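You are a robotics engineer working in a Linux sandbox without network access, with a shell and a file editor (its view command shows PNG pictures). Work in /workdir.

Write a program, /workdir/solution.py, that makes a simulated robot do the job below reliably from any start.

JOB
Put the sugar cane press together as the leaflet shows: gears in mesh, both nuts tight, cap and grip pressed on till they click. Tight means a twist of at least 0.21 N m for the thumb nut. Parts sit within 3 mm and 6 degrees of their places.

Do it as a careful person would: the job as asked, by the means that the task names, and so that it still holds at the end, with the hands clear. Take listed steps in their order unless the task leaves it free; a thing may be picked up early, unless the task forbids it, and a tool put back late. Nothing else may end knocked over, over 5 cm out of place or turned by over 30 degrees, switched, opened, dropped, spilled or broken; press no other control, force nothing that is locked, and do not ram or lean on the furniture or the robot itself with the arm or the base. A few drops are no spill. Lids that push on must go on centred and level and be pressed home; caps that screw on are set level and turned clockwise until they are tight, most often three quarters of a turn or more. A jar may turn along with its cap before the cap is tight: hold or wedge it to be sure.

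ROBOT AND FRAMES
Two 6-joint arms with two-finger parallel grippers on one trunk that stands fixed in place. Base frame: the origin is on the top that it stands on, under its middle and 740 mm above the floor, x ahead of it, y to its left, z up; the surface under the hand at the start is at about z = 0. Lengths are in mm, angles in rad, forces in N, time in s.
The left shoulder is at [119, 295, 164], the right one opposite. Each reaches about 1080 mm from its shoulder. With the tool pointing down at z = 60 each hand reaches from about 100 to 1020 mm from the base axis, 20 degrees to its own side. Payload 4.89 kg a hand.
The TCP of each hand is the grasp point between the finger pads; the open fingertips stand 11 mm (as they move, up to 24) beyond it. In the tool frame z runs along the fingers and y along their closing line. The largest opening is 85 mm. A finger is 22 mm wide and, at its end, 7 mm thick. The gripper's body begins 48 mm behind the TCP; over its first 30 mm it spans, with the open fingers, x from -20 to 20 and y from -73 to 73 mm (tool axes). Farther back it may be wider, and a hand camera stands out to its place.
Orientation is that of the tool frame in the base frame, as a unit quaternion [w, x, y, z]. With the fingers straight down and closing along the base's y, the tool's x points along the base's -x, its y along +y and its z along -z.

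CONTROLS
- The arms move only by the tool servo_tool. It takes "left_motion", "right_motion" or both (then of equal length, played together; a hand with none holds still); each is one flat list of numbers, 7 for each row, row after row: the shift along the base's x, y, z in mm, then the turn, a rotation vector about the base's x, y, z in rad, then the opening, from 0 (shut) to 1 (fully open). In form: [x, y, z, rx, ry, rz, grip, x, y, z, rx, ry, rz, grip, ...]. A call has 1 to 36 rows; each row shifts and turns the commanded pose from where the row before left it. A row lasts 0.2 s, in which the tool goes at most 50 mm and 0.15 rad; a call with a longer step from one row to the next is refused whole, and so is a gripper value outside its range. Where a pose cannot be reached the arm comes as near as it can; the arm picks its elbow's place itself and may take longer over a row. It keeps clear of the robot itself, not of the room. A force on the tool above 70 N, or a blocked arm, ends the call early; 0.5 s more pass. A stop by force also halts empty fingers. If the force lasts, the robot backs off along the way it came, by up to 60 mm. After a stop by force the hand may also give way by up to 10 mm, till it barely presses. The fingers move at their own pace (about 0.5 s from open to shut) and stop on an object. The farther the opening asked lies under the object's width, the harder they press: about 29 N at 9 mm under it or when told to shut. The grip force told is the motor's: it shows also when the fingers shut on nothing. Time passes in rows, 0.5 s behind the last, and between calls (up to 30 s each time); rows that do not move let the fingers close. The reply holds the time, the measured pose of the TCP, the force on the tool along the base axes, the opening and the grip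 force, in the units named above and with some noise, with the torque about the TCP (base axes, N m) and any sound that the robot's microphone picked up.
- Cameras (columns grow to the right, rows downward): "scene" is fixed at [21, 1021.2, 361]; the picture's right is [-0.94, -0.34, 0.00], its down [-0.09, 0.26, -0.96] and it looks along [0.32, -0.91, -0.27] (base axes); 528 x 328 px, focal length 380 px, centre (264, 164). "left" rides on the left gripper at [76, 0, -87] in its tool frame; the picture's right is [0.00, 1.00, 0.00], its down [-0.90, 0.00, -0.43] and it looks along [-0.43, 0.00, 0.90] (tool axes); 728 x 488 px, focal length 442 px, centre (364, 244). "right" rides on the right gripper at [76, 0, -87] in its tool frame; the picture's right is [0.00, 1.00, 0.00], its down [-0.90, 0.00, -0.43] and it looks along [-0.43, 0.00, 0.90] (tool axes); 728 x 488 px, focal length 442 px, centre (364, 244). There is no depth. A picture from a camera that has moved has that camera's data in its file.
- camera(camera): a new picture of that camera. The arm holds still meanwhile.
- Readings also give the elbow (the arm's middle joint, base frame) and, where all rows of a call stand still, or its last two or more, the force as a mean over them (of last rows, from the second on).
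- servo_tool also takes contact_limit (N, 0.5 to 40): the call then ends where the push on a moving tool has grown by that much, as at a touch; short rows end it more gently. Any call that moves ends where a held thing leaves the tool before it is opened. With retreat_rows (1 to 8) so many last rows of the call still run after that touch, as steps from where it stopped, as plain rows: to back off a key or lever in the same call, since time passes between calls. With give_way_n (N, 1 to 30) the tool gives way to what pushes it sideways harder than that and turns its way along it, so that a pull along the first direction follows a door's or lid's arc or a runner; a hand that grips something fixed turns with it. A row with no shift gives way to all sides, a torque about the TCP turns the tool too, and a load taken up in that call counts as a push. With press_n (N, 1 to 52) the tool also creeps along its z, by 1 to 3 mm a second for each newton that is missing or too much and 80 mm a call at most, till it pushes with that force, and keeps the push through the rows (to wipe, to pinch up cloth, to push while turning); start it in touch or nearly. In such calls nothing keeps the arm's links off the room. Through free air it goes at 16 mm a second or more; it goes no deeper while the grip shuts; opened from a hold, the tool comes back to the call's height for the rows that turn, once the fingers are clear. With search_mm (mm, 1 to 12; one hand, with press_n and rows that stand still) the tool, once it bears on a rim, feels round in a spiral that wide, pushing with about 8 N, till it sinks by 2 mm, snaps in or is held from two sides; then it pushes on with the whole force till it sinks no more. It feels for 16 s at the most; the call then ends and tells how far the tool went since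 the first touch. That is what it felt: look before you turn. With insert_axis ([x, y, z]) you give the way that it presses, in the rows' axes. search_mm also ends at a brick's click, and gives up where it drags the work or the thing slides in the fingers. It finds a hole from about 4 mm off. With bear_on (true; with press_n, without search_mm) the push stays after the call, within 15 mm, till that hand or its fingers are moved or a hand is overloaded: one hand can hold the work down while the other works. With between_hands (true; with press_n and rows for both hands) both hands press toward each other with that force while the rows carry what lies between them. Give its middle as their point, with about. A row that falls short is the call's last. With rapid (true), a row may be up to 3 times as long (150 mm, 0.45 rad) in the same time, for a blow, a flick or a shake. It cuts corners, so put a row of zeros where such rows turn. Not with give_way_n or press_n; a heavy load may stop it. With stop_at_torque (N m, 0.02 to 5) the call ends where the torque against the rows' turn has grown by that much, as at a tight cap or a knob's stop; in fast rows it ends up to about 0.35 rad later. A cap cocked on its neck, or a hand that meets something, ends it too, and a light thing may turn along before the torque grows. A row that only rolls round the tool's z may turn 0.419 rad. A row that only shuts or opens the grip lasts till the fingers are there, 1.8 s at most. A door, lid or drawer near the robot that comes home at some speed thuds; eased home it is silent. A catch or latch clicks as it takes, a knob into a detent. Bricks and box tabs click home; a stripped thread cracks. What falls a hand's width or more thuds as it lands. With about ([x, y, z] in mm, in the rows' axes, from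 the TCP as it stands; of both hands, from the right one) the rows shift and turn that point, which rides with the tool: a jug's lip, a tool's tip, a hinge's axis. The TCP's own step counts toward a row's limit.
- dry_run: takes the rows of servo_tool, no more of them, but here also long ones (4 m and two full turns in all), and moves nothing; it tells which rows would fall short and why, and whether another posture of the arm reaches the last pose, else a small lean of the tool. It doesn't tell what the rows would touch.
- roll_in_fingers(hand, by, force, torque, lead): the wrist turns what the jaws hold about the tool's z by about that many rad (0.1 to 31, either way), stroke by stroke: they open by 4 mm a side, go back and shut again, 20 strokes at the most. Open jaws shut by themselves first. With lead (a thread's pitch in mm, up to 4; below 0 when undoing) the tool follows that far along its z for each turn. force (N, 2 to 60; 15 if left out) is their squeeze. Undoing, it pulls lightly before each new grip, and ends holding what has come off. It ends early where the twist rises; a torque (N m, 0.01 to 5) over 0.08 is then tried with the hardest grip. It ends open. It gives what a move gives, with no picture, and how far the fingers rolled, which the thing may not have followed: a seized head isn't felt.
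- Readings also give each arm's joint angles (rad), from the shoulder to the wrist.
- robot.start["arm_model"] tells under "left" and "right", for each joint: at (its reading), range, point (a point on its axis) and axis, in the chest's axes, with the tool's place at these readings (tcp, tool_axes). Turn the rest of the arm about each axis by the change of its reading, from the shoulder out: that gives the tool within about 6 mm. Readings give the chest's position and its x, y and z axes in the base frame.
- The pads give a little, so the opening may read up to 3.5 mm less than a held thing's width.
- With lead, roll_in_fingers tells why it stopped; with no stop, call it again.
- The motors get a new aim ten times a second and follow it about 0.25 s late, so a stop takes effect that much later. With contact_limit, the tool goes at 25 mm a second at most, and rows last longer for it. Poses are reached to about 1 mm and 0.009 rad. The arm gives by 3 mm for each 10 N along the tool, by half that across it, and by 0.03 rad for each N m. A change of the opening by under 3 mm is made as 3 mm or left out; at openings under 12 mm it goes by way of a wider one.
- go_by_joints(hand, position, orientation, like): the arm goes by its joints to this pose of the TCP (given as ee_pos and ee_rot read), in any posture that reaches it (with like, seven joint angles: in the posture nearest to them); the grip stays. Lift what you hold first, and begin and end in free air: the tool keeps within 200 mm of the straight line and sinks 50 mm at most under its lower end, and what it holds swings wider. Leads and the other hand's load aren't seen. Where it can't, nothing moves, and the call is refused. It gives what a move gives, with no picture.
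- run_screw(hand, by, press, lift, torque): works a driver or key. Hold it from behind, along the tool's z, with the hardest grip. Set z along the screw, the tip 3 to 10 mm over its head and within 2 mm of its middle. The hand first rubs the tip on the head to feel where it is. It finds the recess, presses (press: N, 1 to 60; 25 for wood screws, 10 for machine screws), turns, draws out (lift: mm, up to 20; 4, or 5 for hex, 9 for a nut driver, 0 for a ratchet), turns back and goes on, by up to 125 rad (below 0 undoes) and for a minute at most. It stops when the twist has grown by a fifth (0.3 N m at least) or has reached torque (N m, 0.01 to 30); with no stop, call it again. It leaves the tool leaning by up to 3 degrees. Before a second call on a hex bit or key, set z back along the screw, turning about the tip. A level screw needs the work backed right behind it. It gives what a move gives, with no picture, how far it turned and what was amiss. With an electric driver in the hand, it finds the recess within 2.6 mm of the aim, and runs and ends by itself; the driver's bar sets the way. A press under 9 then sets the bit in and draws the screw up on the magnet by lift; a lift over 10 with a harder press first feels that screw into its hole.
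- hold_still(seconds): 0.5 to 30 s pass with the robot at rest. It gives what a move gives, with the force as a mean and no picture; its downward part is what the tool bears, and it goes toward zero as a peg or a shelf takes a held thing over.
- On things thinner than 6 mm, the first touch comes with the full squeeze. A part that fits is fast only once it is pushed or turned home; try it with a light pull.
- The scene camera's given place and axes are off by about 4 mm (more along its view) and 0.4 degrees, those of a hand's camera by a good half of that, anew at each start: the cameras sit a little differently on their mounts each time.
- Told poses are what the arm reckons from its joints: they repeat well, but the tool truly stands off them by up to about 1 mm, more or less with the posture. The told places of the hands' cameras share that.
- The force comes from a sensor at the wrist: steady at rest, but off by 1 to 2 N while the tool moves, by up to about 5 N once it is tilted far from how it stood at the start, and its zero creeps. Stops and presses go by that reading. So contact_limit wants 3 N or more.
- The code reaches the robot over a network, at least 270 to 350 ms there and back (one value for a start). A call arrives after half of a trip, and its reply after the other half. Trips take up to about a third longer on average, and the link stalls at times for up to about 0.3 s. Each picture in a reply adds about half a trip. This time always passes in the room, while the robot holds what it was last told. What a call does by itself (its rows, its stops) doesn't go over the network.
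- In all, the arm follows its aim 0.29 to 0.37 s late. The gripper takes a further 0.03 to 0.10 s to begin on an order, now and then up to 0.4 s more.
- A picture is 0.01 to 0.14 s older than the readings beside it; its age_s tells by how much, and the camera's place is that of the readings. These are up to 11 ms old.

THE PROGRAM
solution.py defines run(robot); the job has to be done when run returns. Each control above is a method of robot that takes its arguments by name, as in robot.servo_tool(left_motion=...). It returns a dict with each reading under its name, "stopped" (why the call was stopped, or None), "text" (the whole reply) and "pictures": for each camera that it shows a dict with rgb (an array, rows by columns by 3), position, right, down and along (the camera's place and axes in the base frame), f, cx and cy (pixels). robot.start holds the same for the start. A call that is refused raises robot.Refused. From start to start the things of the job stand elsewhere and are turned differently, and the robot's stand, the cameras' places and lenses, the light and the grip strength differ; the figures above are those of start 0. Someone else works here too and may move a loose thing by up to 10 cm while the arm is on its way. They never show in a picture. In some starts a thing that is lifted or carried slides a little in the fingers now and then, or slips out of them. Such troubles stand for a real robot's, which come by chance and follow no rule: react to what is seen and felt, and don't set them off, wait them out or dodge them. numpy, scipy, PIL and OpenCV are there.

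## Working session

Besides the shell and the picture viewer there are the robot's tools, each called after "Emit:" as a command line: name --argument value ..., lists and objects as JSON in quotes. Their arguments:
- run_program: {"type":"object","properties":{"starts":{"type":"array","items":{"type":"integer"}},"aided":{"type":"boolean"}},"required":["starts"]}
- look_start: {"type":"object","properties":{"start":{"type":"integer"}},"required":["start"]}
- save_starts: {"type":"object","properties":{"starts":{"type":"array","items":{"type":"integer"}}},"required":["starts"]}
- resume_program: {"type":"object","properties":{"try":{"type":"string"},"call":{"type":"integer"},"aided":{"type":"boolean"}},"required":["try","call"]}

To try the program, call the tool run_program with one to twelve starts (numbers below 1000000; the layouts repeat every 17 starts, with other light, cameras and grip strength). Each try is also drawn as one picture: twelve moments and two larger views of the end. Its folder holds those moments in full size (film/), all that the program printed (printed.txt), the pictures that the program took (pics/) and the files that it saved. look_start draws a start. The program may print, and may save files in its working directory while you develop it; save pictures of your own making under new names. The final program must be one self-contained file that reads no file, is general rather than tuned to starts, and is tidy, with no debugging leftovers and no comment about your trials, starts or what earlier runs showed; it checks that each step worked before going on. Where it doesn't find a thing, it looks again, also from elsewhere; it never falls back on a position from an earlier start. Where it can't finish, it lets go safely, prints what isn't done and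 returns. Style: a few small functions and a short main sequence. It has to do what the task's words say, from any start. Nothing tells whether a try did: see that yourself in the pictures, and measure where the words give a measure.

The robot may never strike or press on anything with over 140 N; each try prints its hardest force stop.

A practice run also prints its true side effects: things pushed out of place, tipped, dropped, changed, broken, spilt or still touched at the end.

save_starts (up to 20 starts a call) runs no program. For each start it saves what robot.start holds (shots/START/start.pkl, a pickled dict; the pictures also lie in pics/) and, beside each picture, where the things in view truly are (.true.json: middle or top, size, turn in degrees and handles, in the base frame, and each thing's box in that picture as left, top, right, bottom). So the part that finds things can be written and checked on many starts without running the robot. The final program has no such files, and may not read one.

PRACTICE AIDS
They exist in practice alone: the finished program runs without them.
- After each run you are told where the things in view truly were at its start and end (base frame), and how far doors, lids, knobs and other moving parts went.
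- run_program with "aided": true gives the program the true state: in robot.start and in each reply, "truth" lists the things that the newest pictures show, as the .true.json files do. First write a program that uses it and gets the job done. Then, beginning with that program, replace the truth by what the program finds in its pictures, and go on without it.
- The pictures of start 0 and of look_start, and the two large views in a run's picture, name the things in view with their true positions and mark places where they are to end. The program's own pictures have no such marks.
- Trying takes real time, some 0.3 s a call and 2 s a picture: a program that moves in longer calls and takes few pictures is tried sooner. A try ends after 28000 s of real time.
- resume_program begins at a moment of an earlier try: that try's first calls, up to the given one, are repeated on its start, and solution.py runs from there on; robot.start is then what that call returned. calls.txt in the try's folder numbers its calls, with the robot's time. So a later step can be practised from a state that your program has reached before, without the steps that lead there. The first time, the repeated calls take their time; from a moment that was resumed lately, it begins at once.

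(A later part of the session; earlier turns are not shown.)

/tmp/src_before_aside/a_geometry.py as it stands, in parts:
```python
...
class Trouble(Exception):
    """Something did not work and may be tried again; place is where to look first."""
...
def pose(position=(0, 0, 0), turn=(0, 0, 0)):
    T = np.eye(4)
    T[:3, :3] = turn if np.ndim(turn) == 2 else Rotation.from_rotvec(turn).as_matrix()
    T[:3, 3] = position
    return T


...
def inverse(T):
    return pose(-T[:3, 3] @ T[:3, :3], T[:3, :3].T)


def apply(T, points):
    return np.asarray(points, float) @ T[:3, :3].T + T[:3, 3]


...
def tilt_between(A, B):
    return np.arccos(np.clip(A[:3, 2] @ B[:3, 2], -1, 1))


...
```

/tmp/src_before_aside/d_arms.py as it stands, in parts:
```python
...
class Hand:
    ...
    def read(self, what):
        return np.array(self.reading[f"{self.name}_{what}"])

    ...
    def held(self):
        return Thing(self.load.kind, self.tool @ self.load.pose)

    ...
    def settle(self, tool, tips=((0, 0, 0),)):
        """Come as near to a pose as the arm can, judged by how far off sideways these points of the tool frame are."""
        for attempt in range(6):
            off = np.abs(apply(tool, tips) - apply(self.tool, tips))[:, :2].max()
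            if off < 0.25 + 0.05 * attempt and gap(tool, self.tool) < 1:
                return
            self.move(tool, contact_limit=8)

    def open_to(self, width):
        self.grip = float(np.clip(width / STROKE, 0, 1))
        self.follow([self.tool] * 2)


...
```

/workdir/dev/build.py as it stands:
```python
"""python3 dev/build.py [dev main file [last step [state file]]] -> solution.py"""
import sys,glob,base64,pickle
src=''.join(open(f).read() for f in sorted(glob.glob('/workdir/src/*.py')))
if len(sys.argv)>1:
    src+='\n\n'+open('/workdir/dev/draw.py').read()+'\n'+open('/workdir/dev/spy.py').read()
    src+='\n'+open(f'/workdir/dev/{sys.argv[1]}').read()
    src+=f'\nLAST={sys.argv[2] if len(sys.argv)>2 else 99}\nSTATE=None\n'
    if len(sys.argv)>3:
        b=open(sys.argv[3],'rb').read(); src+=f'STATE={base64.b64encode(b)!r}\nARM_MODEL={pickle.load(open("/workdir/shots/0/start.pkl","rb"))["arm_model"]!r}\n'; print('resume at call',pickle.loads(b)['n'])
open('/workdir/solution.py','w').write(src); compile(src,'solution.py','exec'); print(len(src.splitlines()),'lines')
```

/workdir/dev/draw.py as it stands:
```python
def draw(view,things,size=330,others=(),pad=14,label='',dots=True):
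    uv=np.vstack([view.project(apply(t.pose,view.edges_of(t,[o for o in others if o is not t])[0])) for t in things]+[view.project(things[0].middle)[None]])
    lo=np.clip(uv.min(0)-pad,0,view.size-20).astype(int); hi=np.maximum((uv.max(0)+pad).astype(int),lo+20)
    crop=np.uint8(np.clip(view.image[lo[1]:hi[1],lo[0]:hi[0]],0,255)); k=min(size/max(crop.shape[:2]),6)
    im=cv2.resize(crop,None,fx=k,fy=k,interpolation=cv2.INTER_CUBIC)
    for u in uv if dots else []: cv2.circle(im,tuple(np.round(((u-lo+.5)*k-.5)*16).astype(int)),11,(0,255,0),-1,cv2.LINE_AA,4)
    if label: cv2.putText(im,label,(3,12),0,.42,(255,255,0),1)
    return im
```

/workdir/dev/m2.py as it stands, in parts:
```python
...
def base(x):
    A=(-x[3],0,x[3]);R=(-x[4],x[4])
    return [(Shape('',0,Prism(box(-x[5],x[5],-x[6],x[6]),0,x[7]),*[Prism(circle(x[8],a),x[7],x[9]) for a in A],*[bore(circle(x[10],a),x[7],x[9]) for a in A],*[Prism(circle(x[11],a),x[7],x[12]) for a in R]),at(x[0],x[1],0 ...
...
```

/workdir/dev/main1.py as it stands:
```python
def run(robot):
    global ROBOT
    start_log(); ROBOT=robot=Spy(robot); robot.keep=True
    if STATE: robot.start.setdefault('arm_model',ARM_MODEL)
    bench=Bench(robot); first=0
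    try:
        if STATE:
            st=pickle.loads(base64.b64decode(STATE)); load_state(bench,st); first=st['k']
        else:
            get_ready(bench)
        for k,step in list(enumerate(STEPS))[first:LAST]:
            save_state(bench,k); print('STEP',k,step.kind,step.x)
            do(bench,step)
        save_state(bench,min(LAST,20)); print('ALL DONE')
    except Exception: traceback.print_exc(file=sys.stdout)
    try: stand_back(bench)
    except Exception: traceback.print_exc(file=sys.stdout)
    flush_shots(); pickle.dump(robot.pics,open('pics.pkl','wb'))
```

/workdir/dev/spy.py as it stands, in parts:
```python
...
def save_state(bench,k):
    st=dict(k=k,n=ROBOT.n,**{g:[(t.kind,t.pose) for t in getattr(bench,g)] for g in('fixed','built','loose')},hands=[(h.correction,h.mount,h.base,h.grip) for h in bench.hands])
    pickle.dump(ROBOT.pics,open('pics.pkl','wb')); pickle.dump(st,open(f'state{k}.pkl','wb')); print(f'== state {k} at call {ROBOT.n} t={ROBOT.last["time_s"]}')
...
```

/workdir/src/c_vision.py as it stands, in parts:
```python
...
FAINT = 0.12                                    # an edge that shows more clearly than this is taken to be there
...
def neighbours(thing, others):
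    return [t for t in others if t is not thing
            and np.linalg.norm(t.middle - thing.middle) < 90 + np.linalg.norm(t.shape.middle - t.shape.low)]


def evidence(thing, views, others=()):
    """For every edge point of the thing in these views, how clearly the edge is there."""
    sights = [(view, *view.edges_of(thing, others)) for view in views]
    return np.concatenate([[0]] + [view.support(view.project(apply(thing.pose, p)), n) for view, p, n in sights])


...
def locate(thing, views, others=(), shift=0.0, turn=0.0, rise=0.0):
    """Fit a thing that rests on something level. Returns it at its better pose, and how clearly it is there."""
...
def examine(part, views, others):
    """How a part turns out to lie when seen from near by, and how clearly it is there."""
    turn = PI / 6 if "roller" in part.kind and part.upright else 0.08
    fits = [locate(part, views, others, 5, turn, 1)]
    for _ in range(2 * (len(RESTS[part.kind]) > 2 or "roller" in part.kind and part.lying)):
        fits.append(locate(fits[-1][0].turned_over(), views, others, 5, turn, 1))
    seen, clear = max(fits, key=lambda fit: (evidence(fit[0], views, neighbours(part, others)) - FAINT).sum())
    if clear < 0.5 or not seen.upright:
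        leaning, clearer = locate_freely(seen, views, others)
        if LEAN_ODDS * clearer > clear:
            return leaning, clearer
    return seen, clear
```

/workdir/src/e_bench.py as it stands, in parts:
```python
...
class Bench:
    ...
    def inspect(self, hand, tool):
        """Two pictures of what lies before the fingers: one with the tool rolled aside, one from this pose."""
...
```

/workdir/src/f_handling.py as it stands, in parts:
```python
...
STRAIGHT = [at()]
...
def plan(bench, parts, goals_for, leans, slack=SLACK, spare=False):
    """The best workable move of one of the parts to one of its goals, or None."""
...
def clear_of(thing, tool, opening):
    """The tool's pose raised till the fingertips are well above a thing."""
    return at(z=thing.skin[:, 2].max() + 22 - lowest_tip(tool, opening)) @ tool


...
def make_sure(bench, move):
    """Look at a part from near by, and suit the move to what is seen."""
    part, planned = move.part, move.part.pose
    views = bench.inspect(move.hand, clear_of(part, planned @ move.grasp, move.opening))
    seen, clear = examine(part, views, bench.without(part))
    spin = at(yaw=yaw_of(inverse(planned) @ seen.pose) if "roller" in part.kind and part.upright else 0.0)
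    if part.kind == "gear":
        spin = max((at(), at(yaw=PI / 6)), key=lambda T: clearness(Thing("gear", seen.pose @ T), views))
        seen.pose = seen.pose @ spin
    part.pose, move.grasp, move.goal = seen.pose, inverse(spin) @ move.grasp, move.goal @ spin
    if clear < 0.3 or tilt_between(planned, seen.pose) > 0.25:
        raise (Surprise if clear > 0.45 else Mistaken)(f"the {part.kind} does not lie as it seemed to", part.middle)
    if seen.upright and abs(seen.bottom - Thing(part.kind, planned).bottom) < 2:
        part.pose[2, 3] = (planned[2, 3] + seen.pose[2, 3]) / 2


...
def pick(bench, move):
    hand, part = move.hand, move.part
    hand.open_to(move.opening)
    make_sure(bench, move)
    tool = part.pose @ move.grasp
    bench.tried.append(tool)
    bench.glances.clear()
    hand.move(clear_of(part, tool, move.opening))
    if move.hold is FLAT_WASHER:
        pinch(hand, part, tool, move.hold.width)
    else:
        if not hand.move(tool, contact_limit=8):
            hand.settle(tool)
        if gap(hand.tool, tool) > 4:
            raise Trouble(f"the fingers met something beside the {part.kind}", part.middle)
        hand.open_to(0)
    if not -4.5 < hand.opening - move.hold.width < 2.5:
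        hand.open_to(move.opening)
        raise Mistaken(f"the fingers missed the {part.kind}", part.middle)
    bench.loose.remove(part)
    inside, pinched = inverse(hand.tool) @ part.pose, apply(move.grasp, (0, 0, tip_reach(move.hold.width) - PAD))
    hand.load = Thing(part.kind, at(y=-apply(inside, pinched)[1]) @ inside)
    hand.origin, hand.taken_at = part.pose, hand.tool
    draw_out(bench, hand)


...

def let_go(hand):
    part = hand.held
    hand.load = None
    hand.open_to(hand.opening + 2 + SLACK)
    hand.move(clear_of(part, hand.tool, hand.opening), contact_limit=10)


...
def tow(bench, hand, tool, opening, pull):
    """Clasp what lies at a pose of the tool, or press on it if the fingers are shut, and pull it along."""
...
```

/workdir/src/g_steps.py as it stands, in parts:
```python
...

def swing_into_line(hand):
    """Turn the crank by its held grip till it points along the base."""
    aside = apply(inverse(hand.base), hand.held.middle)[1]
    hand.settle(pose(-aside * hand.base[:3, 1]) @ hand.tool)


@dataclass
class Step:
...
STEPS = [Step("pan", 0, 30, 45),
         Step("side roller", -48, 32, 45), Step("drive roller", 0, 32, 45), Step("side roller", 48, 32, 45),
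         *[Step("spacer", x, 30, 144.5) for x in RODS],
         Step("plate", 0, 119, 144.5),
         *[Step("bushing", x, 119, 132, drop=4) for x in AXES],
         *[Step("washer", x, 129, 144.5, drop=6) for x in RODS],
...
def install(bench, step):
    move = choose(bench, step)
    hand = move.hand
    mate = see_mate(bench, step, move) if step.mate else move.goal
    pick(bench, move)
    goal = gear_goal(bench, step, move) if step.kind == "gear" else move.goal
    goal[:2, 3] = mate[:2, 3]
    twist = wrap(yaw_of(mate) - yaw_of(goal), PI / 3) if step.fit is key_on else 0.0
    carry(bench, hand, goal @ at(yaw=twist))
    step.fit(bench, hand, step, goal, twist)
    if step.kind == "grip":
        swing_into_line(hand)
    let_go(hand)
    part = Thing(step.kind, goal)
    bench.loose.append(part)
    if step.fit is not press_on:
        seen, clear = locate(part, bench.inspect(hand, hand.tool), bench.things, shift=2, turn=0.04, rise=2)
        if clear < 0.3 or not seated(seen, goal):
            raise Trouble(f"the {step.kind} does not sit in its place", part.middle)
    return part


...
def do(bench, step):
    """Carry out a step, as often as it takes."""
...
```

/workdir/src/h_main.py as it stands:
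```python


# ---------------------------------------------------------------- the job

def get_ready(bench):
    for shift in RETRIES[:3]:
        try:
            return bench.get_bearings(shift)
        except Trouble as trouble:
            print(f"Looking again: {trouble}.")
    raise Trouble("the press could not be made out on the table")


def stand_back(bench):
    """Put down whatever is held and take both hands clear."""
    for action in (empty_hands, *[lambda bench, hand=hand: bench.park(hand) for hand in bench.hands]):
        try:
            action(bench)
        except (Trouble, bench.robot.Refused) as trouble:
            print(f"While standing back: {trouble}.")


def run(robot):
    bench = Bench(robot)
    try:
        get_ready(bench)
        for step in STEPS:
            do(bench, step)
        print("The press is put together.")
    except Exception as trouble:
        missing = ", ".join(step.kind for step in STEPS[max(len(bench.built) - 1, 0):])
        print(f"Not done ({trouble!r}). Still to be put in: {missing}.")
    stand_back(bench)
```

```bash
cd /workdir && grep -h -B3 "roller does not lie" runs/0{2,3}*/log.txt | grep -E "examine|does not lie" | cut -c1-170 | head -30; echo; grep -h -E "examine (side|drive) roller" runs/0{2,3}*/log.txt | awk '{for(i=1;i<=NF;i++){if($i=="tilt")t=$(i+1); if($i=="clear")c=$(i+1)} if(t>45) print c}' | sort -n | tr '\n' ' '; echo; grep -h -E "examine" runs/03*/log.txt | awk '{for(i=1;i<=NF;i++){if($i=="clear")c=$(i+1)} if(c<0.42) print}' | cut -c1-150 | head -40
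```

```text
  #1068 examine side roller mid [ 639.22 -619.46   30.82] yaw -71.9 tilt 113.3 moved [-4.56 -5.26  0.  ] 2deg clear 0.17 
Trying again: the side roller does not lie as it seemed to.
  #1147 examine side roller mid [749.97 666.84  58.  ] yaw -36.5 tilt 0.0 moved [5.52 3.55 0.  ] 0deg clear 0.05 
Trying again: the side roller does not lie as it seemed to.
  #1224 examine side roller mid [-65.66 636.28  22.78] yaw 89.3 tilt 90.0 moved [-9.97 10.38  0.  ] 2deg clear 0.05 
Trying again: the side roller does not lie as it seemed to.
  #1301 examine side roller mid [190.85 764.79  22.78] yaw -4.0 tilt 90.0 moved [-7.15 -1.75 -0.  ] 4deg clear 0.13 
Trying again: the side roller does not lie as it seemed to.
  #1538 examine side roller mid [752.96 688.39  58.  ] yaw 21.4 tilt 0.0 moved [-0.22  1.83  0.  ] 0deg clear 0.11 
Trying again: the side roller does not lie as it seemed to.

0.05 0.13 0.17 0.31 0.32 0.34 0.34 0.36 0.37 0.38 0.38 0.38 0.39 0.39 0.41 0.41 0.41 0.43 
  #103 examine pan mid [ 409.45 -359.61    7.25] yaw -87.6 tilt 0.0 moved [-4.17  5.17 -0.  ] 0deg clear 0.08 
  #214 examine side roller mid [601.74 307.81  58.  ] yaw 5.2 tilt 0.0 moved [-0.72  0.91  0.  ] 0deg clear 0.35 
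  #246 examine drive roller mid [155.39  61.17  67.  ] yaw 6.8 tilt 0.0 moved [-0.67 -0.04  0.  ] 0deg clear 0.38 
  #279 examine side roller mid [701.18 268.78  58.  ] yaw 4.9 tilt 0.0 moved [-1.38  1.61  0.  ] 0deg clear 0.40 
  #765 examine gear mid [493.51  95.73   7.  ] yaw -9.2 tilt 0.0 moved [0.52 0.27 0.  ] 0deg clear 0.41 
  #812 examine gear mid [434.32 486.85   7.  ] yaw -5.0 tilt 0.0 moved [-0.62  0.47  0.  ] 0deg clear 0.38 
  #171 examine drive roller mid [579.52 201.65  22.78] yaw -68.6 tilt 90.0 moved [-1.44  1.07  0.  ] 0deg clear 0.37 
  #103 examine pan mid [ 356.87 -264.46    7.25] yaw -90.5 tilt 0.0 moved [4.48 4.84 0.  ] 0deg clear 0.10 
  #300 examine side roller mid [487.27 315.28  58.  ] yaw -21.0 tilt 0.0 moved [0.04 0.66 0.  ] 0deg clear 0.41 
  #168 examine drive roller mid [492.93  44.31  67.  ] yaw -27.1 tilt 0.0 moved [-0.11  0.02  0.  ] 0deg clear 0.40 
  #198 examine side roller mid [558.56 264.91  58.  ] yaw 24.7 tilt 0.0 moved [-0.65 -0.8   0.  ] 0deg clear 0.41 
  #211 examine side roller mid [563.15 456.27  58.  ] yaw -4.3 tilt 0.0 moved [-0.01 -0.95  0.  ] 0deg clear 0.41 
  #136 examine side roller mid [582.41 435.58  58.  ] yaw -2.7 tilt 0.0 moved [-0.7  -0.35  0.  ] 0deg clear 0.41 
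  #1068 examine side roller mid [ 639.22 -619.46   30.82] yaw -71.9 tilt 113.3 moved [-4.56 -5.26  0.  ] 2deg clear 0.17 
  #1147 examine side roller mid [749.97 666.84  58.  ] yaw -36.5 tilt 0.0 moved [5.52 3.55 0.  ] 0deg clear 0.05 
  #1224 examine side roller mid [-65.66 636.28  22.78] yaw 89.3 tilt 90.0 moved [-9.97 10.38  0.  ] 2deg clear 0.05 
  #1301 examine side roller mid [190.85 764.79  22.78] yaw -4.0 tilt 90.0 moved [-7.15 -1.75 -0.  ] 4deg clear 0.13 
  #1538 examine side roller mid [752.96 688.39  58.  ] yaw 21.4 tilt 0.0 moved [-0.22  1.83  0.  ] 0deg clear 0.11 
  #103 examine pan mid [ 418.52 -392.17    7.25] yaw -75.3 tilt 0.0 moved [ 5.53 -4.52 -0.  ] 0deg clear 0.09 
  #282 examine side roller mid [700.5  253.75  58.  ] yaw -24.2 tilt 0.0 moved [-0.44  0.03  0.  ] 0deg clear 0.41 
  #610 examine bushing mid [ 493.33 -223.34   12.07] yaw -41.4 tilt 66.5 moved [-8.07  1.56  0.  ] 132deg clear 0.41 
  #136 examine side roller mid [350.36 478.97  58.  ] yaw 3.5 tilt 0.0 moved [0.01 0.02 0.  ] 0deg clear 0.38 
  #167 examine drive roller mid [483.05  93.12  67.  ] yaw 30.9 tilt 0.0 moved [-0.26  0.05  0.  ] 0deg clear 0.40 
  #196 examine side roller mid [622.24 366.38  22.78] yaw 18.7 tilt 90.0 moved [0.02 0.74 0.  ] 0deg clear 0.34 
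  #423 examine spacer mid [507.31 216.66   9.97] yaw -138.0 tilt 90.0 moved [-0.05 -5.38  0.  ] 3deg clear 0.14 
  #498 examine spacer mid [ 407.61 -204.76   14.94] yaw -93.7 tilt 90.0 moved [1.48 5.07 0.69] 3deg clear 0.17 
  #624 examine side roller mid [561.41 456.44  58.  ] yaw 4.7 tilt 0.0 moved [-1.41  0.33  0.  ] 0deg clear 0.36 
  #728 examine side roller mid [172.37  17.59  22.78] yaw -119.5 tilt 90.0 moved [0.82 0.42 0.  ] 0deg clear 0.38 
  #232 examine side roller mid [406.48 461.76  58.  ] yaw 9.0 tilt 0.0 moved [-0.7  -0.27  0.  ] 0deg clear 0.37 
  #137 examine side roller mid [680.78 387.34  58.  ] yaw 27.6 tilt 0.0 moved [ 0.26 -0.23  0.  ] 0deg clear 0.38 
  #166 examine side roller mid [521.78  35.1   58.  ] yaw -15.9 tilt 0.0 moved [ 1.32 -0.15  0.  ] 0deg clear 0.37 
  #184 examine drive roller mid [579.98 201.21  22.78] yaw -68.4 tilt 90.0 moved [-0.81  0.36 -0.  ] 0deg clear 0.38 
  #513 examine washer mid [393.09 442.23  19.85] yaw 0.0 tilt 0.0 moved [4.55 1.86 1.85] 0deg clear 0.13 
  #619 examine nut mid [215.52  80.33   7.  ] yaw 180.0 tilt 180.0 moved [-3.79 -8.28  0.  ] 180deg clear 0.01 
  #179 examine drive roller mid [492.73  43.94  67.  ] yaw -21.6 tilt 0.0 moved [-0.84  0.73  0.  ] 0deg clear 0.36 
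  #209 examine side roller mid [559.34 264.8   58.  ] yaw 19.6 tilt 0.0 moved [-0.67 -0.24  0.  ] 0deg clear 0.37 
  #937 examine gear mid [465.21 663.13   7.  ] yaw 10.4 tilt 0.0 moved [-1.16 -0.3  -0.  ] 0deg clear 0.39 
  #226 examine side roller mid [627.92 290.93  22.78] yaw 17.2 tilt 90.0 moved [-1.13 -0.33  0.  ] 0deg clear 0.38 
  #252 examine side roller mid [505.   -63.72  22.78] yaw -90.4 tilt 90.0 moved [-10.     6.28  -0.  ] 0deg clear 0.36 
  #451 examine bushing mid [225.38  -9.39   7.  ] yaw 0.0 tilt 0.0 moved [ -5.12 -15.22   0.  ] 0deg clear 0.01 
```

```bash
cd /workdir && grep -h -E "examine" runs/02[4-9]*/log.txt runs/03*/log.txt | awk '{for(i=1;i<=NF;i++){if($i=="clear")c=$(i+1)} if(c<0.345&&c>0.16) print}' | cut -c1-150; echo ---; grep -h -E "locate" runs/03[2-4]*/log.txt | head -3; grep -h -E " locate " runs/03[2-4]*/log.txt | awk '{for(i=1;i<=NF;i++){if($i=="clear")c=$(i+1)} if(c<0.37) print}' | cut -c1-150 | head -40; cat dev/spy.py | head -80 | cut -c1-220 | grep -n -E "def |wrap"
```

```text
  #1348 examine grip mid [ 725.99 -714.43   17.84] yaw -0.0 tilt 101.6 moved [ 2.05 -8.99  5.37] 12deg clear 0.21 
  #1682 examine grip mid [ 692.76 -723.5    15.96] yaw 13.7 tilt 97.4 moved [-14.26 -17.23   3.32] 9deg clear 0.21 
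  #1759 examine grip mid [426.35 203.4    1.7 ] yaw 11.3 tilt 100.6 moved [  2.53  -1.35 -17.38] 168deg clear 0.34 
  #564 examine plate mid [ 580.02 -453.71    5.  ] yaw 77.3 tilt 0.0 moved [ 1.6  -2.72 -0.  ] 0deg clear 0.19 true [528.0, -439.0, 5.0] yaw 77.0 tilt
  #205 examine side roller mid [639.43 455.4   22.78] yaw -0.6 tilt 90.0 moved [0.54 1.05 0.  ] 1deg clear 0.32 true [638.0, 455.0, 23.0] yaw 90.0 til
  #325 examine side roller mid [261.47 384.03  22.78] yaw -14.7 tilt 90.0 moved [0.96 0.07 0.  ] 0deg clear 0.31 true [260.0, 384.0, 23.0] yaw 75.0 ti
  #4080 examine grip mid [383.43 489.99  27.03] yaw 7.0 tilt 90.0 moved [ 4.59 -1.08 -0.27] 1deg clear 0.33 true [188.0, -363.0, 13.0] yaw -83.0 tilt 
  #4247 examine grip mid [ 197.38 -380.11   31.  ] yaw 180.0 tilt 180.0 moved [ 0.62 -5.28  0.  ] 0deg clear 0.24 true [188.0, -363.0, 13.0] yaw -83.0
  #4324 examine grip mid [114.19 715.78  18.06] yaw 167.4 tilt 79.2 moved [-0.04  1.44  5.59] 48deg clear 0.19 true [188.0, -363.0, 13.0] yaw -83.0 ti
  #4399 examine grip mid [351.75 734.68  12.47] yaw -168.5 tilt 90.0 moved [0.43 3.44 0.  ] 173deg clear 0.19 true [188.0, -363.0, 13.0] yaw -83.0 til
  #4562 examine grip mid [ 194.25 -347.35   31.  ] yaw 180.0 tilt 180.0 moved [ 2.41 -3.18  0.  ] 0deg clear 0.20 true [188.0, -363.0, 13.0] yaw -83.0
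  #4640 examine grip mid [637.5  809.29  12.47] yaw -0.4 tilt 90.0 moved [-8.84  5.94 -0.  ] 1deg clear 0.20 true [188.0, -363.0, 13.0] yaw -83.0 tilt
  #4713 examine grip mid [ 191.83 -639.29   18.2 ] yaw 71.1 tilt 78.9 moved [-1.63 -2.74  5.73] 162deg clear 0.20 true [188.0, -363.0, 13.0] yaw -83.0
  #4790 examine grip mid [304.87 723.36  12.47] yaw -179.8 tilt 90.0 moved [-1.53  8.19  0.  ] 170deg clear 0.19 true [188.0, -363.0, 13.0] yaw -83.0 
  #5029 examine grip mid [ 201.86 -601.76   31.  ] yaw 180.0 tilt 180.0 moved [ 3.22 -4.46  0.  ] 180deg clear 0.17 true [188.0, -363.0, 13.0] yaw -83
  #1068 examine side roller mid [ 639.22 -619.46   30.82] yaw -71.9 tilt 113.3 moved [-4.56 -5.26  0.  ] 2deg clear 0.17 
  #196 examine side roller mid [622.24 366.38  22.78] yaw 18.7 tilt 90.0 moved [0.02 0.74 0.  ] 0deg clear 0.34 
  #498 examine spacer mid [ 407.61 -204.76   14.94] yaw -93.7 tilt 90.0 moved [1.48 5.07 0.69] 3deg clear 0.17 
  #213 examine side roller mid [638.44 455.35  22.78] yaw -0.6 tilt 90.0 moved [-0.32  0.25  0.  ] 1deg clear 0.34 
  #935 examine spacer mid [580.07 384.95  44.5 ] yaw -15.0 tilt 0.0 moved [5.07 4.95 0.  ] 0deg clear 0.20 
  #3141 examine spacer mid [  56.29 -530.18  115.87] yaw -88.4 tilt 65.9 moved [-13.07   0.32 -10.22] 32deg clear 0.21 
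  #250 examine spacer mid [ 573.77 -484.72   45.29] yaw 0.0 tilt 4.6 moved [-1.23  2.81 -7.21] 5deg clear 0.24 
---
  #201 locate[install] pan mid [363.41 -48.67  38.01] yaw -90.1 tilt 0.0 moved [-0.04  0.93  0.76] clear 0.68 
  #235 locate[install] side roller mid [380.23  -2.64  92.68] yaw -47.3 tilt 0.0 moved [-0.47 -0.2   2.68] clear 0.42 
  #268 locate[install] drive roller mid [380.28 -50.25 101.52] yaw 29.0 tilt 0.0 moved [-0.54  0.19  2.52] clear 0.47 
6:    def __init__(s,robot):
8:    def __getattr__(s,name):
10:        def call(**k):
29:def start_log(): sys.stdout=open('log.txt','w',buffering=1)
32:def shot(views,things,others=(),label=''):
36:def flush_shots():
42:def true_of(t):
46:def describe(t): return f"{t.kind} mid {t.middle} yaw {np.degrees(yaw_of(t.pose)):.1f} tilt {np.degrees(np.arccos(min(1,t.pose[2,2]))):.1f}"
47:def hook(name,after):
49:    def g(*a,**k):
52:def caller(): return sys._getframe(3).f_code.co_name
53:def on_locate(r,thing,views,others=(),*a,**k):
56:def on_examine(r,thing,views,others):
58:def on_plan(r,bench,parts,*a,**k):
63:def take_stock(b,v,wanted='',*a):
79:def look(h): v=_look(h); v.n=ROBOT.n; return v
```

```bash
cd /workdir && grep -h -E "locate\[(install|see_mate)\]" runs/03[2-4]*/log.txt | awk '{k=$2" "$3; for(i=1;i<=NF;i++){if($i=="clear")c=$(i+1)} a[k]=a[k]" "c} END{for(k in a) print k, a[k]}' | python3 -c "
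import sys
for l in sys.stdin:
    p=l.split(); v=sorted(map(float,p[2:])); print(p[0],p[1],len(v),v[:6],v[len(v)//2])"; sed -n 46,79p dev/spy.py | cut -c1-240
```

```text
locate[install] crank 19 [0.6, 0.64, 0.66, 0.67, 0.67, 0.67] 0.68
locate[install] spacer 41 [0.53, 0.54, 0.55, 0.55, 0.56, 0.56] 0.6
locate[see_mate] drive 63 [0.44, 0.46, 0.46, 0.48, 0.49, 0.5] 0.54
locate[see_mate] side 41 [0.45, 0.5, 0.51, 0.51, 0.52, 0.52] 0.56
locate[see_mate] crank 19 [0.63, 0.64, 0.64, 0.65, 0.65, 0.65] 0.66
locate[install] pan 22 [0.44, 0.61, 0.64, 0.65, 0.67, 0.67] 0.69
locate[install] gear 57 [0.49, 0.49, 0.5, 0.51, 0.52, 0.53] 0.58
locate[install] plate 20 [0.66, 0.66, 0.67, 0.67, 0.67, 0.68] 0.69
locate[install] drive 22 [0.43, 0.45, 0.45, 0.46, 0.46, 0.46] 0.47
locate[install] nut 38 [0.6, 0.6, 0.61, 0.61, 0.61, 0.61] 0.64
locate[install] bushing 59 [0.65, 0.66, 0.66, 0.67, 0.67, 0.67] 0.74
locate[install] washer 38 [0.69, 0.69, 0.71, 0.71, 0.72, 0.73] 0.75
locate[install] side 43 [0.39, 0.41, 0.42, 0.42, 0.42, 0.43] 0.49
def describe(t): return f"{t.kind} mid {t.middle} yaw {np.degrees(yaw_of(t.pose)):.1f} tilt {np.degrees(np.arccos(min(1,t.pose[2,2]))):.1f}"
def hook(name,after):
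    f=globals()[name]
    def g(*a,**k):
        r=f(*a,**k); after(r,*a,**k); return r
    globals()[name]=g
def caller(): return sys._getframe(3).f_code.co_name
def on_locate(r,thing,views,others=(),*a,**k):
    if caller() not in ('see_mate','install'): return
    print(f'  #{ROBOT.n} locate[{caller()}] {describe(r[0])} moved {r[0].middle-thing.middle} clear {r[1]:.2f}',true_of(r[0])); shot(views,[r[0]],[o for o in neighbours(thing,others)],f'{caller()} {r[1]:.2f}')
def on_examine(r,thing,views,others):
    print(f'  #{ROBOT.n} examine {describe(r[0])} moved {r[0].middle-thing.middle} {np.degrees(tilt_between(r[0].pose,thing.pose)):.0f}deg clear {r[1]:.2f}',true_of(r[0])); shot(views,[r[0]],[o for o in neighbours(thing,others)],f'examine {
def on_plan(r,bench,parts,*a,**k):
    if r is None: print('  plan: none',[describe(p) for p in parts],f'{time.process_time():.0f}cpu'); return
    A,B=r.part.pose@r.grasp,r.goal@r.grasp; sp=Space(r.hand,[t for t in bench.things if t is not r.part])
    print(f'  #{ROBOT.n} plan {r.hand.name} {describe(r.part)} from {r.hand.posture(A)} room {sp.room(A,r.opening)} to {B[:3,3]} {r.hand.posture(B)[3:]} room {sp.room(at(z=10)@B,r.opening)} {time.process_time():.0f}cpu')
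_ts=Bench.take_stock
def take_stock(b,v,wanted='',*a):
    old=list(b.loose); t0=time.process_time(); _ts(b,v,wanted,*a); print(f'  #{ROBOT.n} take_stock {wanted} {len(v)} views {time.process_time()-t0:.0f}s')
    tr=[]
    for p in ROBOT.pics[-len(v):]: tr+=p['truth'] or []
    keep=ROBOT.truth; ROBOT.truth=tr
    for t in b.loose:
        if not any(o.kind==t.kind and gap(o.pose,t.pose)<4 for o in old):
            print('   stock' if not old else '   new',describe(t),true_of(t))
            if old: near=best_views(v,t.middle); shot(near[:1],[t],neighbours(t,b.things),f'new {t.kind} {clearness(t,near,neighbours(t,b.things)):.2f}')
    for o in old:
        if not any(o.kind==t.kind and gap(o.pose,t.pose)<4 for t in b.loose): print('   gone',describe(o))
    if wanted: print('   truth',{(u['name'],tuple(u['centre']),u['yaw'],u.get('tilt')) for u in tr[-200:] if family(NAME.get(u['name'],u['name']))==wanted and 'centre' in u})
    ROBOT.truth=keep
    pickle.dump(dict(n=ROBOT.n,ns=[getattr(x,'n',None) for x in v],wanted=wanted,**{g:[(t.kind,t.pose) for t in l] for g,l in(('fixed',b.fixed),('built',b.built),('old',old),('loose',b.loose))},hands=[(h.correction,h.mount,h.base,h.grip) fo
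Bench.take_stock=take_stock
_look=Hand.look
def look(h): v=_look(h); v.n=ROBOT.n; return v
```

```bash
cd /workdir && cat dev/ed.py && python3 - <<'EOF'
import re
def sub(f,a,b):
    s=open(f).read(); assert s.count(a)==1,(f,a,s.count(a)); open(f,'w').write(s.replace(a,b))
sub('src/c_vision.py','''    """How a part turns out to lie when seen from near by, and how clearly it is there."""
    turn =''','''    """How a part turns out to lie when seen from near by, and how clearly it is there."""
    def weight(fit):
        """A roller reaches out of the pictures, so that only the mean of its edges tells which way round it lies."""
        return fit[1] if "roller" in part.kind else (evidence(fit[0], views, neighbours(part, others)) - FAINT).sum()

    turn =''')
sub('src/c_vision.py','''max(fits, key=lambda fit: (evidence(fit[0], views, neighbours(part, others)) - FAINT).sum())''','''max(fits, key=weight)''')
sub('src/f_handling.py','''    if clear < 0.3 or tilt_between(planned, seen.pose) > 0.25:
''','''    found_again = any(np.linalg.norm(part.middle - place) < 12 for place in bench.doubts)
    if clear < (0.23 if found_again else 0.28) or tilt_between(planned, seen.pose) > 0.25:
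''')
sub('src/f_handling.py','''    hand.open_to(move.opening)
    make_sure(bench, move)
    tool = part.pose @ move.grasp
    bench.tried.append(tool)
''','''    hand.open_to(move.opening)
    bench.tried.append(part.pose @ move.grasp)
    make_sure(bench, move)
    tool = part.pose @ move.grasp
''')
sub('src/g_steps.py','''def swing_into_line(hand):
    """Turn the crank by its held grip till it points along the base."""
    aside = apply(inverse(hand.base), hand.held.middle)[1]
    hand.settle(pose(-aside * hand.base[:3, 1]) @ hand.tool)


''','')
sub('src/g_steps.py','''    if step.kind == "grip":
        swing_into_line(hand)
    let_go(hand)
''','''    let_go(hand)
''')
open('src/g_steps.py','a').write('''

def swing_into_line(bench):
    """Turn the crank by its grip till that is seen over the base's middle line."""
    grip = bench.built[-1]
    move = plan(bench, [grip], STEPS[-1].goals, STRAIGHT)
    if not move:
        raise Trouble("there is no room to turn the crank into line")
    hand = move.hand
    hand.open_to(move.opening)
    for _ in range(4):
        views = bench.inspect(hand, clear_of(grip, grip.pose @ move.grasp, move.opening))
        seen, clear = locate(grip, views, bench.things, shift=6, rise=2)
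        if clear < 0.3:
            raise Trouble("the grip was not seen clearly on the crank")
        pull = -apply(inverse(hand.base), seen.middle)[1] * hand.base[:3, 1]
        if np.linalg.norm(pull) < 1.3:
            return
        tow(bench, hand, seen.pose @ move.grasp, move.opening, pull)
        grip.pose = pose(pull) @ seen.pose
    raise Trouble("the crank does not stay in line with the base")
''')
sub('src/h_main.py','''            do(bench, step)
''','''            do(bench, step)
        swing_into_line(bench)
''')
sub('src/h_main.py','''Still to be put in: {missing}.")''','''Still to be put in: {missing or 'nothing'}.")''')
sub('dev/main1.py',"        save_state(bench,min(LAST,20))","        if LAST>19: print('STEP 20 swing'); swing_into_line(bench)\n        save_state(bench,min(LAST,20))")
sub('dev/spy.py',"('see_mate','install')","('see_mate','install','swing_into_line')")
EOF
awk 'length>120' src/*.py; python3 dev/build.py main1.py 99 runs/034_start33/state19.pkl; grep -E "== state 19|STEP 19" runs/034_start33/log.txt; (python3 dev/r48.py | tail -13 | head -4) 
```

```text
def sub(path, old, new):
    path='/workdir/src/'+path; s=open(path).read(); assert s.count(old)==1,(path,s.count(old),old); open(path,'w').write(s.replace(old,new))
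def between(path, a, b, new):
    path='/workdir/src/'+path; s=open(path).read(); i=s.index(a); j=s.index(b,i) if b else len(s); open(path,'w').write(s[:i]+new+s[j:])
resume at call 952
1878 lines
== state 19 at call 952 t=1954.7
STEP 19 grip 105.0
nut [ 512.32 -108.42    7.  ] [0. 0. 1.]
[623.73 367.01  22.78] [0.95 0.32 0.  ] 0.39561563755937157
146 0.3761214074670965
162 0.4473735173081579
```

Emit:
resume_program --try "034_start33" --call 952

```text
start 33: the program ran to its end; ended at 2127 s after 99 calls; force stops 0; side effects: none; picture: runs/036_start33/film.png
truly, at the start (base frame, mm): juice pan middle [428.0, -314.0, 8.0], turned -84.0 degrees; side roller middle [635.0, 315.0, 58.0], turned -11.0 degrees; drive roller middle [499.0, 103.0, 67.0], turned -104.0 degrees; side roller middle [228.0, 153.0, 58.0], turned 111.0 degrees; spacer tube middle [395.0, 367.0, 52.0], turned -94.0 degrees; spacer tube middle [391.0, 308.0, 52.0], turned -94.0 degrees; top plate middle [536.0, -237.0, 5.0], turned -95.0 degrees; bronze bushing middle [223.0, -169.0, 7.0], turned 43.0 degrees; gear wheel middle [277.0, 518.0, 7.0], turned 173.0 degrees; bronze bushing middle [478.0, -29.0, 7.0], turned -9.0 degrees; gear wheel middle [216.0, 232.0, 7.0], turned -163.0 degrees; bronze bushing middle [293.0, 16.0, 7.0], turned -13.0 degrees; gear wheel middle [215.0, 322.0, 7.0], turned 41.0 degrees; press crank middle [218.0, -284.0, 20.0], turned 85.0 degrees; thumb nut middle [290.0, -158.0, 7.0], turned 63.0 degrees; thumb nut middle [477.0, 29.0, 7.0], turned 87.0 degrees
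truly, at the end (base frame, mm): juice pan middle [364.0, 50.0, 38.0], turned -90.0 degrees; side roller middle [380.0, 2.0, 90.0], turned -76.0 degrees; drive roller middle [380.0, 50.0, 99.0], turned -148.0 degrees; side roller middle [380.0, 98.0, 90.0], turned 106.0 degrees; spacer tube middle [380.0, -68.0, 74.0], turned -153.0 degrees; spacer tube middle [380.0, 168.0, 74.0], turned 168.0 degrees; top plate middle [380.0, 50.0, 124.0], turned 90.0 degrees; gear wheel middle [380.0, 98.0, 140.0], turned 165.0 degrees; bronze bushing middle [380.0, 50.0, 126.0], turned -146.0 degrees; gear wheel middle [380.0, 2.0, 140.0], turned 165.0 degrees; gear wheel middle [380.0, 50.0, 140.0], turned -28.0 degrees; press crank middle [381.0, -2.0, 168.0], turned -90.0 degrees; thumb nut middle [380.0, 168.0, 138.0], turned 1.0 degrees; thumb nut middle [380.0, -68.0, 138.0], turned 139.0 degrees; crank grip middle [381.0, -56.0, 188.0], turned 75.0 degrees; shaft cap middle [380.0, 50.0, 166.0], turned 161.0 degrees
```

```bash
cd /workdir && awk '/STEP 20/{f=1} f' runs/036_start33/log.txt | grep -v dry_run | cut -c1-170; tail -32 src/g_steps.py
```

```text
STEP 20 swing
  #1017 plan right grip mid [383.83 -54.87 189.  ] yaw -105.0 tilt 0.0 from [488.18   0.85 217.05   0.    -0.     0.04] room [16.32 25.     inf] to [380.21 -55.31 217.05]
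   #1018 t=2071.5 servo_tool right {} pos=[383.7, -54.6, 244.9] F=[-0.7, 0.1, 0.3] M=[-0.02, -0.08, 0.03] open=40.9 |  | ['left_mean force=[0.97, -0.99, -0.11]', 'right_m
   #1021 t=2076.5 servo_tool right {} pos=[383.8, -54.5, 265.0] F=[-1.1, -0.5, 0.9] M=[0.08, -0.18, 0.07] open=40.9 |  | ["right joints allow a turn about the tool's z of
   #1024 t=2081.4 servo_tool right {} pos=[383.6, -54.6, 264.7] F=[-1.3, -0.4, 0.7] M=[0.08, -0.2, 0.04] open=40.9 |  | ['left_mean force=[0.92, -0.94, -0.12]', 'right_me
  #1025 locate[swing_into_line] grip mid [385.01 -54.97 188.02] yaw -105.0 tilt 0.0 moved [ 1.18 -0.1  -0.98] clear 0.57 
   #1026 t=2085.2 servo_tool right {'contact_limit': 8} pos=[384.9, -54.7, 216.7] F=[-0.4, -0.6, 0.3] M=[0.08, -0.05, 0.05] open=40.9 |  | ["right joints allow a turn abo
   #1027 t=2086.8 servo_tool right {} pos=[385.0, -54.8, 217.0] F=[-0.4, -1.3, 1.0] M=[0.09, -0.11, 0.02] open=24.9 |  | ['left_mean force=[0.92, -0.95, -0.15]', 'right_m
   #1028 t=2088.3 servo_tool right {'contact_limit': 15} pos=[381.0, -55.2, 217.1] F=[0.0, -1.3, 2.6] M=[0.05, -0.17, 0.01] open=24.9 |  | ["right joints allow a turn abo
   #1029 t=2089.9 servo_tool right {} pos=[380.8, -55.2, 216.9] F=[-0.2, -0.6, 0.1] M=[0.08, -0.05, 0.06] open=38.9 |  | ['left_mean force=[0.87, -0.98, -0.13]', 'right_m
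   #1030 t=2092.2 servo_tool right {'contact_limit': 10} pos=[380.4, -55.2, 246.5] F=[-1.2, -0.3, -0.1] M=[0.06, -0.18, 0.04] open=38.9 |  | ["right joints allow a turn a
   #1033 t=2097.2 servo_tool right {} pos=[380.4, -55.0, 264.0] F=[-0.5, -0.1, 1.2] M=[0.04, -0.08, 0.06] open=38.9 |  | ["right joints allow a turn about the tool's z of
   #1036 t=2102.0 servo_tool right {} pos=[380.3, -54.9, 263.8] F=[-0.6, 0.1, 0.4] M=[-0.02, -0.07, 0.07] open=38.9 |  | ['left_mean force=[0.82, -0.87, -0.16]', 'right_m
  #1037 locate[swing_into_line] grip mid [382.04 -55.41 188.04] yaw -105.0 tilt 0.0 moved [ 1.83 -0.44  0.03] clear 0.58 
   #1038 t=2105.9 servo_tool right {'contact_limit': 8} pos=[382.2, -55.8, 216.2] F=[-1.3, -0.7, 0.7] M=[0.11, -0.19, 0.06] open=38.9 |  | ["right joints allow a turn abo
   #1039 t=2107.4 servo_tool right {} pos=[382.2, -55.7, 216.5] F=[-1.4, -0.1, 1.4] M=[0.13, -0.17, 0.07] open=24.9 |  | ['left_mean force=[0.76, -0.88, -0.09]', 'right_m
   #1040 t=2108.8 servo_tool right {'contact_limit': 15} pos=[380.5, -55.5, 216.6] F=[-0.3, -0.8, 0.8] M=[0.09, -0.18, 0.02] open=24.9 |  | ["right joints allow a turn ab
   #1041 t=2110.3 servo_tool right {} pos=[380.5, -55.5, 216.6] F=[-1.3, -0.8, 1.1] M=[0.13, -0.18, 0.06] open=38.9 |  | ['left_mean force=[0.74, -0.84, -0.08]', 'right_m
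   #1042 t=2112.7 servo_tool right {'contact_limit': 10} pos=[380.3, -55.7, 246.0] F=[-0.8, -0.8, 0.3] M=[0.12, -0.11, 0.05] open=38.9 |  | ["right joints allow a turn ab
   #1045 t=2117.7 servo_tool right {} pos=[380.5, -56.0, 264.1] F=[-0.5, -0.3, 0.6] M=[0.05, -0.07, 0.06] open=38.9 |  | ["right joints allow a turn about the tool's z of
   #1048 t=2122.5 servo_tool right {} pos=[380.4, -56.0, 263.4] F=[-0.9, -0.5, 0.7] M=[0.1, -0.13, 0.05] open=38.9 |  | ['left_mean force=[0.7, -0.86, -0.15]', 'right_mea
  #1049 locate[swing_into_line] grip mid [380.95 -55.74 187.63] yaw -105.0 tilt 0.0 moved [ 0.74 -0.32 -0.41] clear 0.57 
== state 20 at call 1049 t=2122.5
ALL DONE
   #1051 t=2127.2 servo_tool right {} pos=[499.9, -430.2, 411.0] F=[-0.9, -0.5, 0.1] M=[0.08, -0.11, 0.05] open=38.9 |  | ['left_mean force=[0.72, -0.77, -0.14]', 'right_
    bench.tried, bench.doubts, trouble = [], [], None
    for shift in (None, *RETRIES):
        try:
            part = trouble and recover(bench, step, trouble, shift) or install(bench, step)
        except Trouble as error:
            trouble = error
            print(f"Trying again: {trouble}.")
        else:
            bench.loose.remove(part)
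            return bench.built.append(part)
    raise trouble


def swing_into_line(bench):
    """Turn the crank by its grip till that is seen over the base's middle line."""
    grip = bench.built[-1]
    move = plan(bench, [grip], STEPS[-1].goals, STRAIGHT)
    if not move:
        raise Trouble("there is no room to turn the crank into line")
    hand = move.hand
    hand.open_to(move.opening)
    for _ in range(4):
        views = bench.inspect(hand, clear_of(grip, grip.pose @ move.grasp, move.opening))
        seen, clear = locate(grip, views, bench.things, shift=6, rise=2)
        if clear < 0.3:
            raise Trouble("the grip was not seen clearly on the crank")
        pull = -apply(inverse(hand.base), seen.middle)[1] * hand.base[:3, 1]
        if np.linalg.norm(pull) < 1.3:
            return
        tow(bench, hand, seen.pose @ move.grasp, move.opening, pull)
        grip.pose = pose(pull) @ seen.pose
    raise Trouble("the crank does not stay in line with the base")
```

```bash
cd /workdir && python3 dev/build.py && awk 'length>120' solution.py; cp solution.py dev/clean_v2.py; tail -36 solution.py
```

```text
1739 lines
        grip.pose = pose(pull) @ seen.pose
    raise Trouble("the crank does not stay in line with the base")


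# ---------------------------------------------------------------- the job

def get_ready(bench):
    for shift in RETRIES[:3]:
        try:
            return bench.get_bearings(shift)
        except Trouble as trouble:
            print(f"Looking again: {trouble}.")
    raise Trouble("the press could not be made out on the table")


def stand_back(bench):
    """Put down whatever is held and take both hands clear."""
    for action in (empty_hands, *[lambda bench, hand=hand: bench.park(hand) for hand in bench.hands]):
        try:
            action(bench)
        except (Trouble, bench.robot.Refused) as trouble:
            print(f"While standing back: {trouble}.")


def run(robot):
    bench = Bench(robot)
    try:
        get_ready(bench)
        for step in STEPS:
            do(bench, step)
        swing_into_line(bench)
        print("The press is put together.")
    except Exception as trouble:
        missing = ", ".join(step.kind for step in STEPS[max(len(bench.built) - 1, 0):])
        print(f"Not done ({trouble!r}). Still to be put in: {missing or 'nothing'}.")
    stand_back(bench)
```

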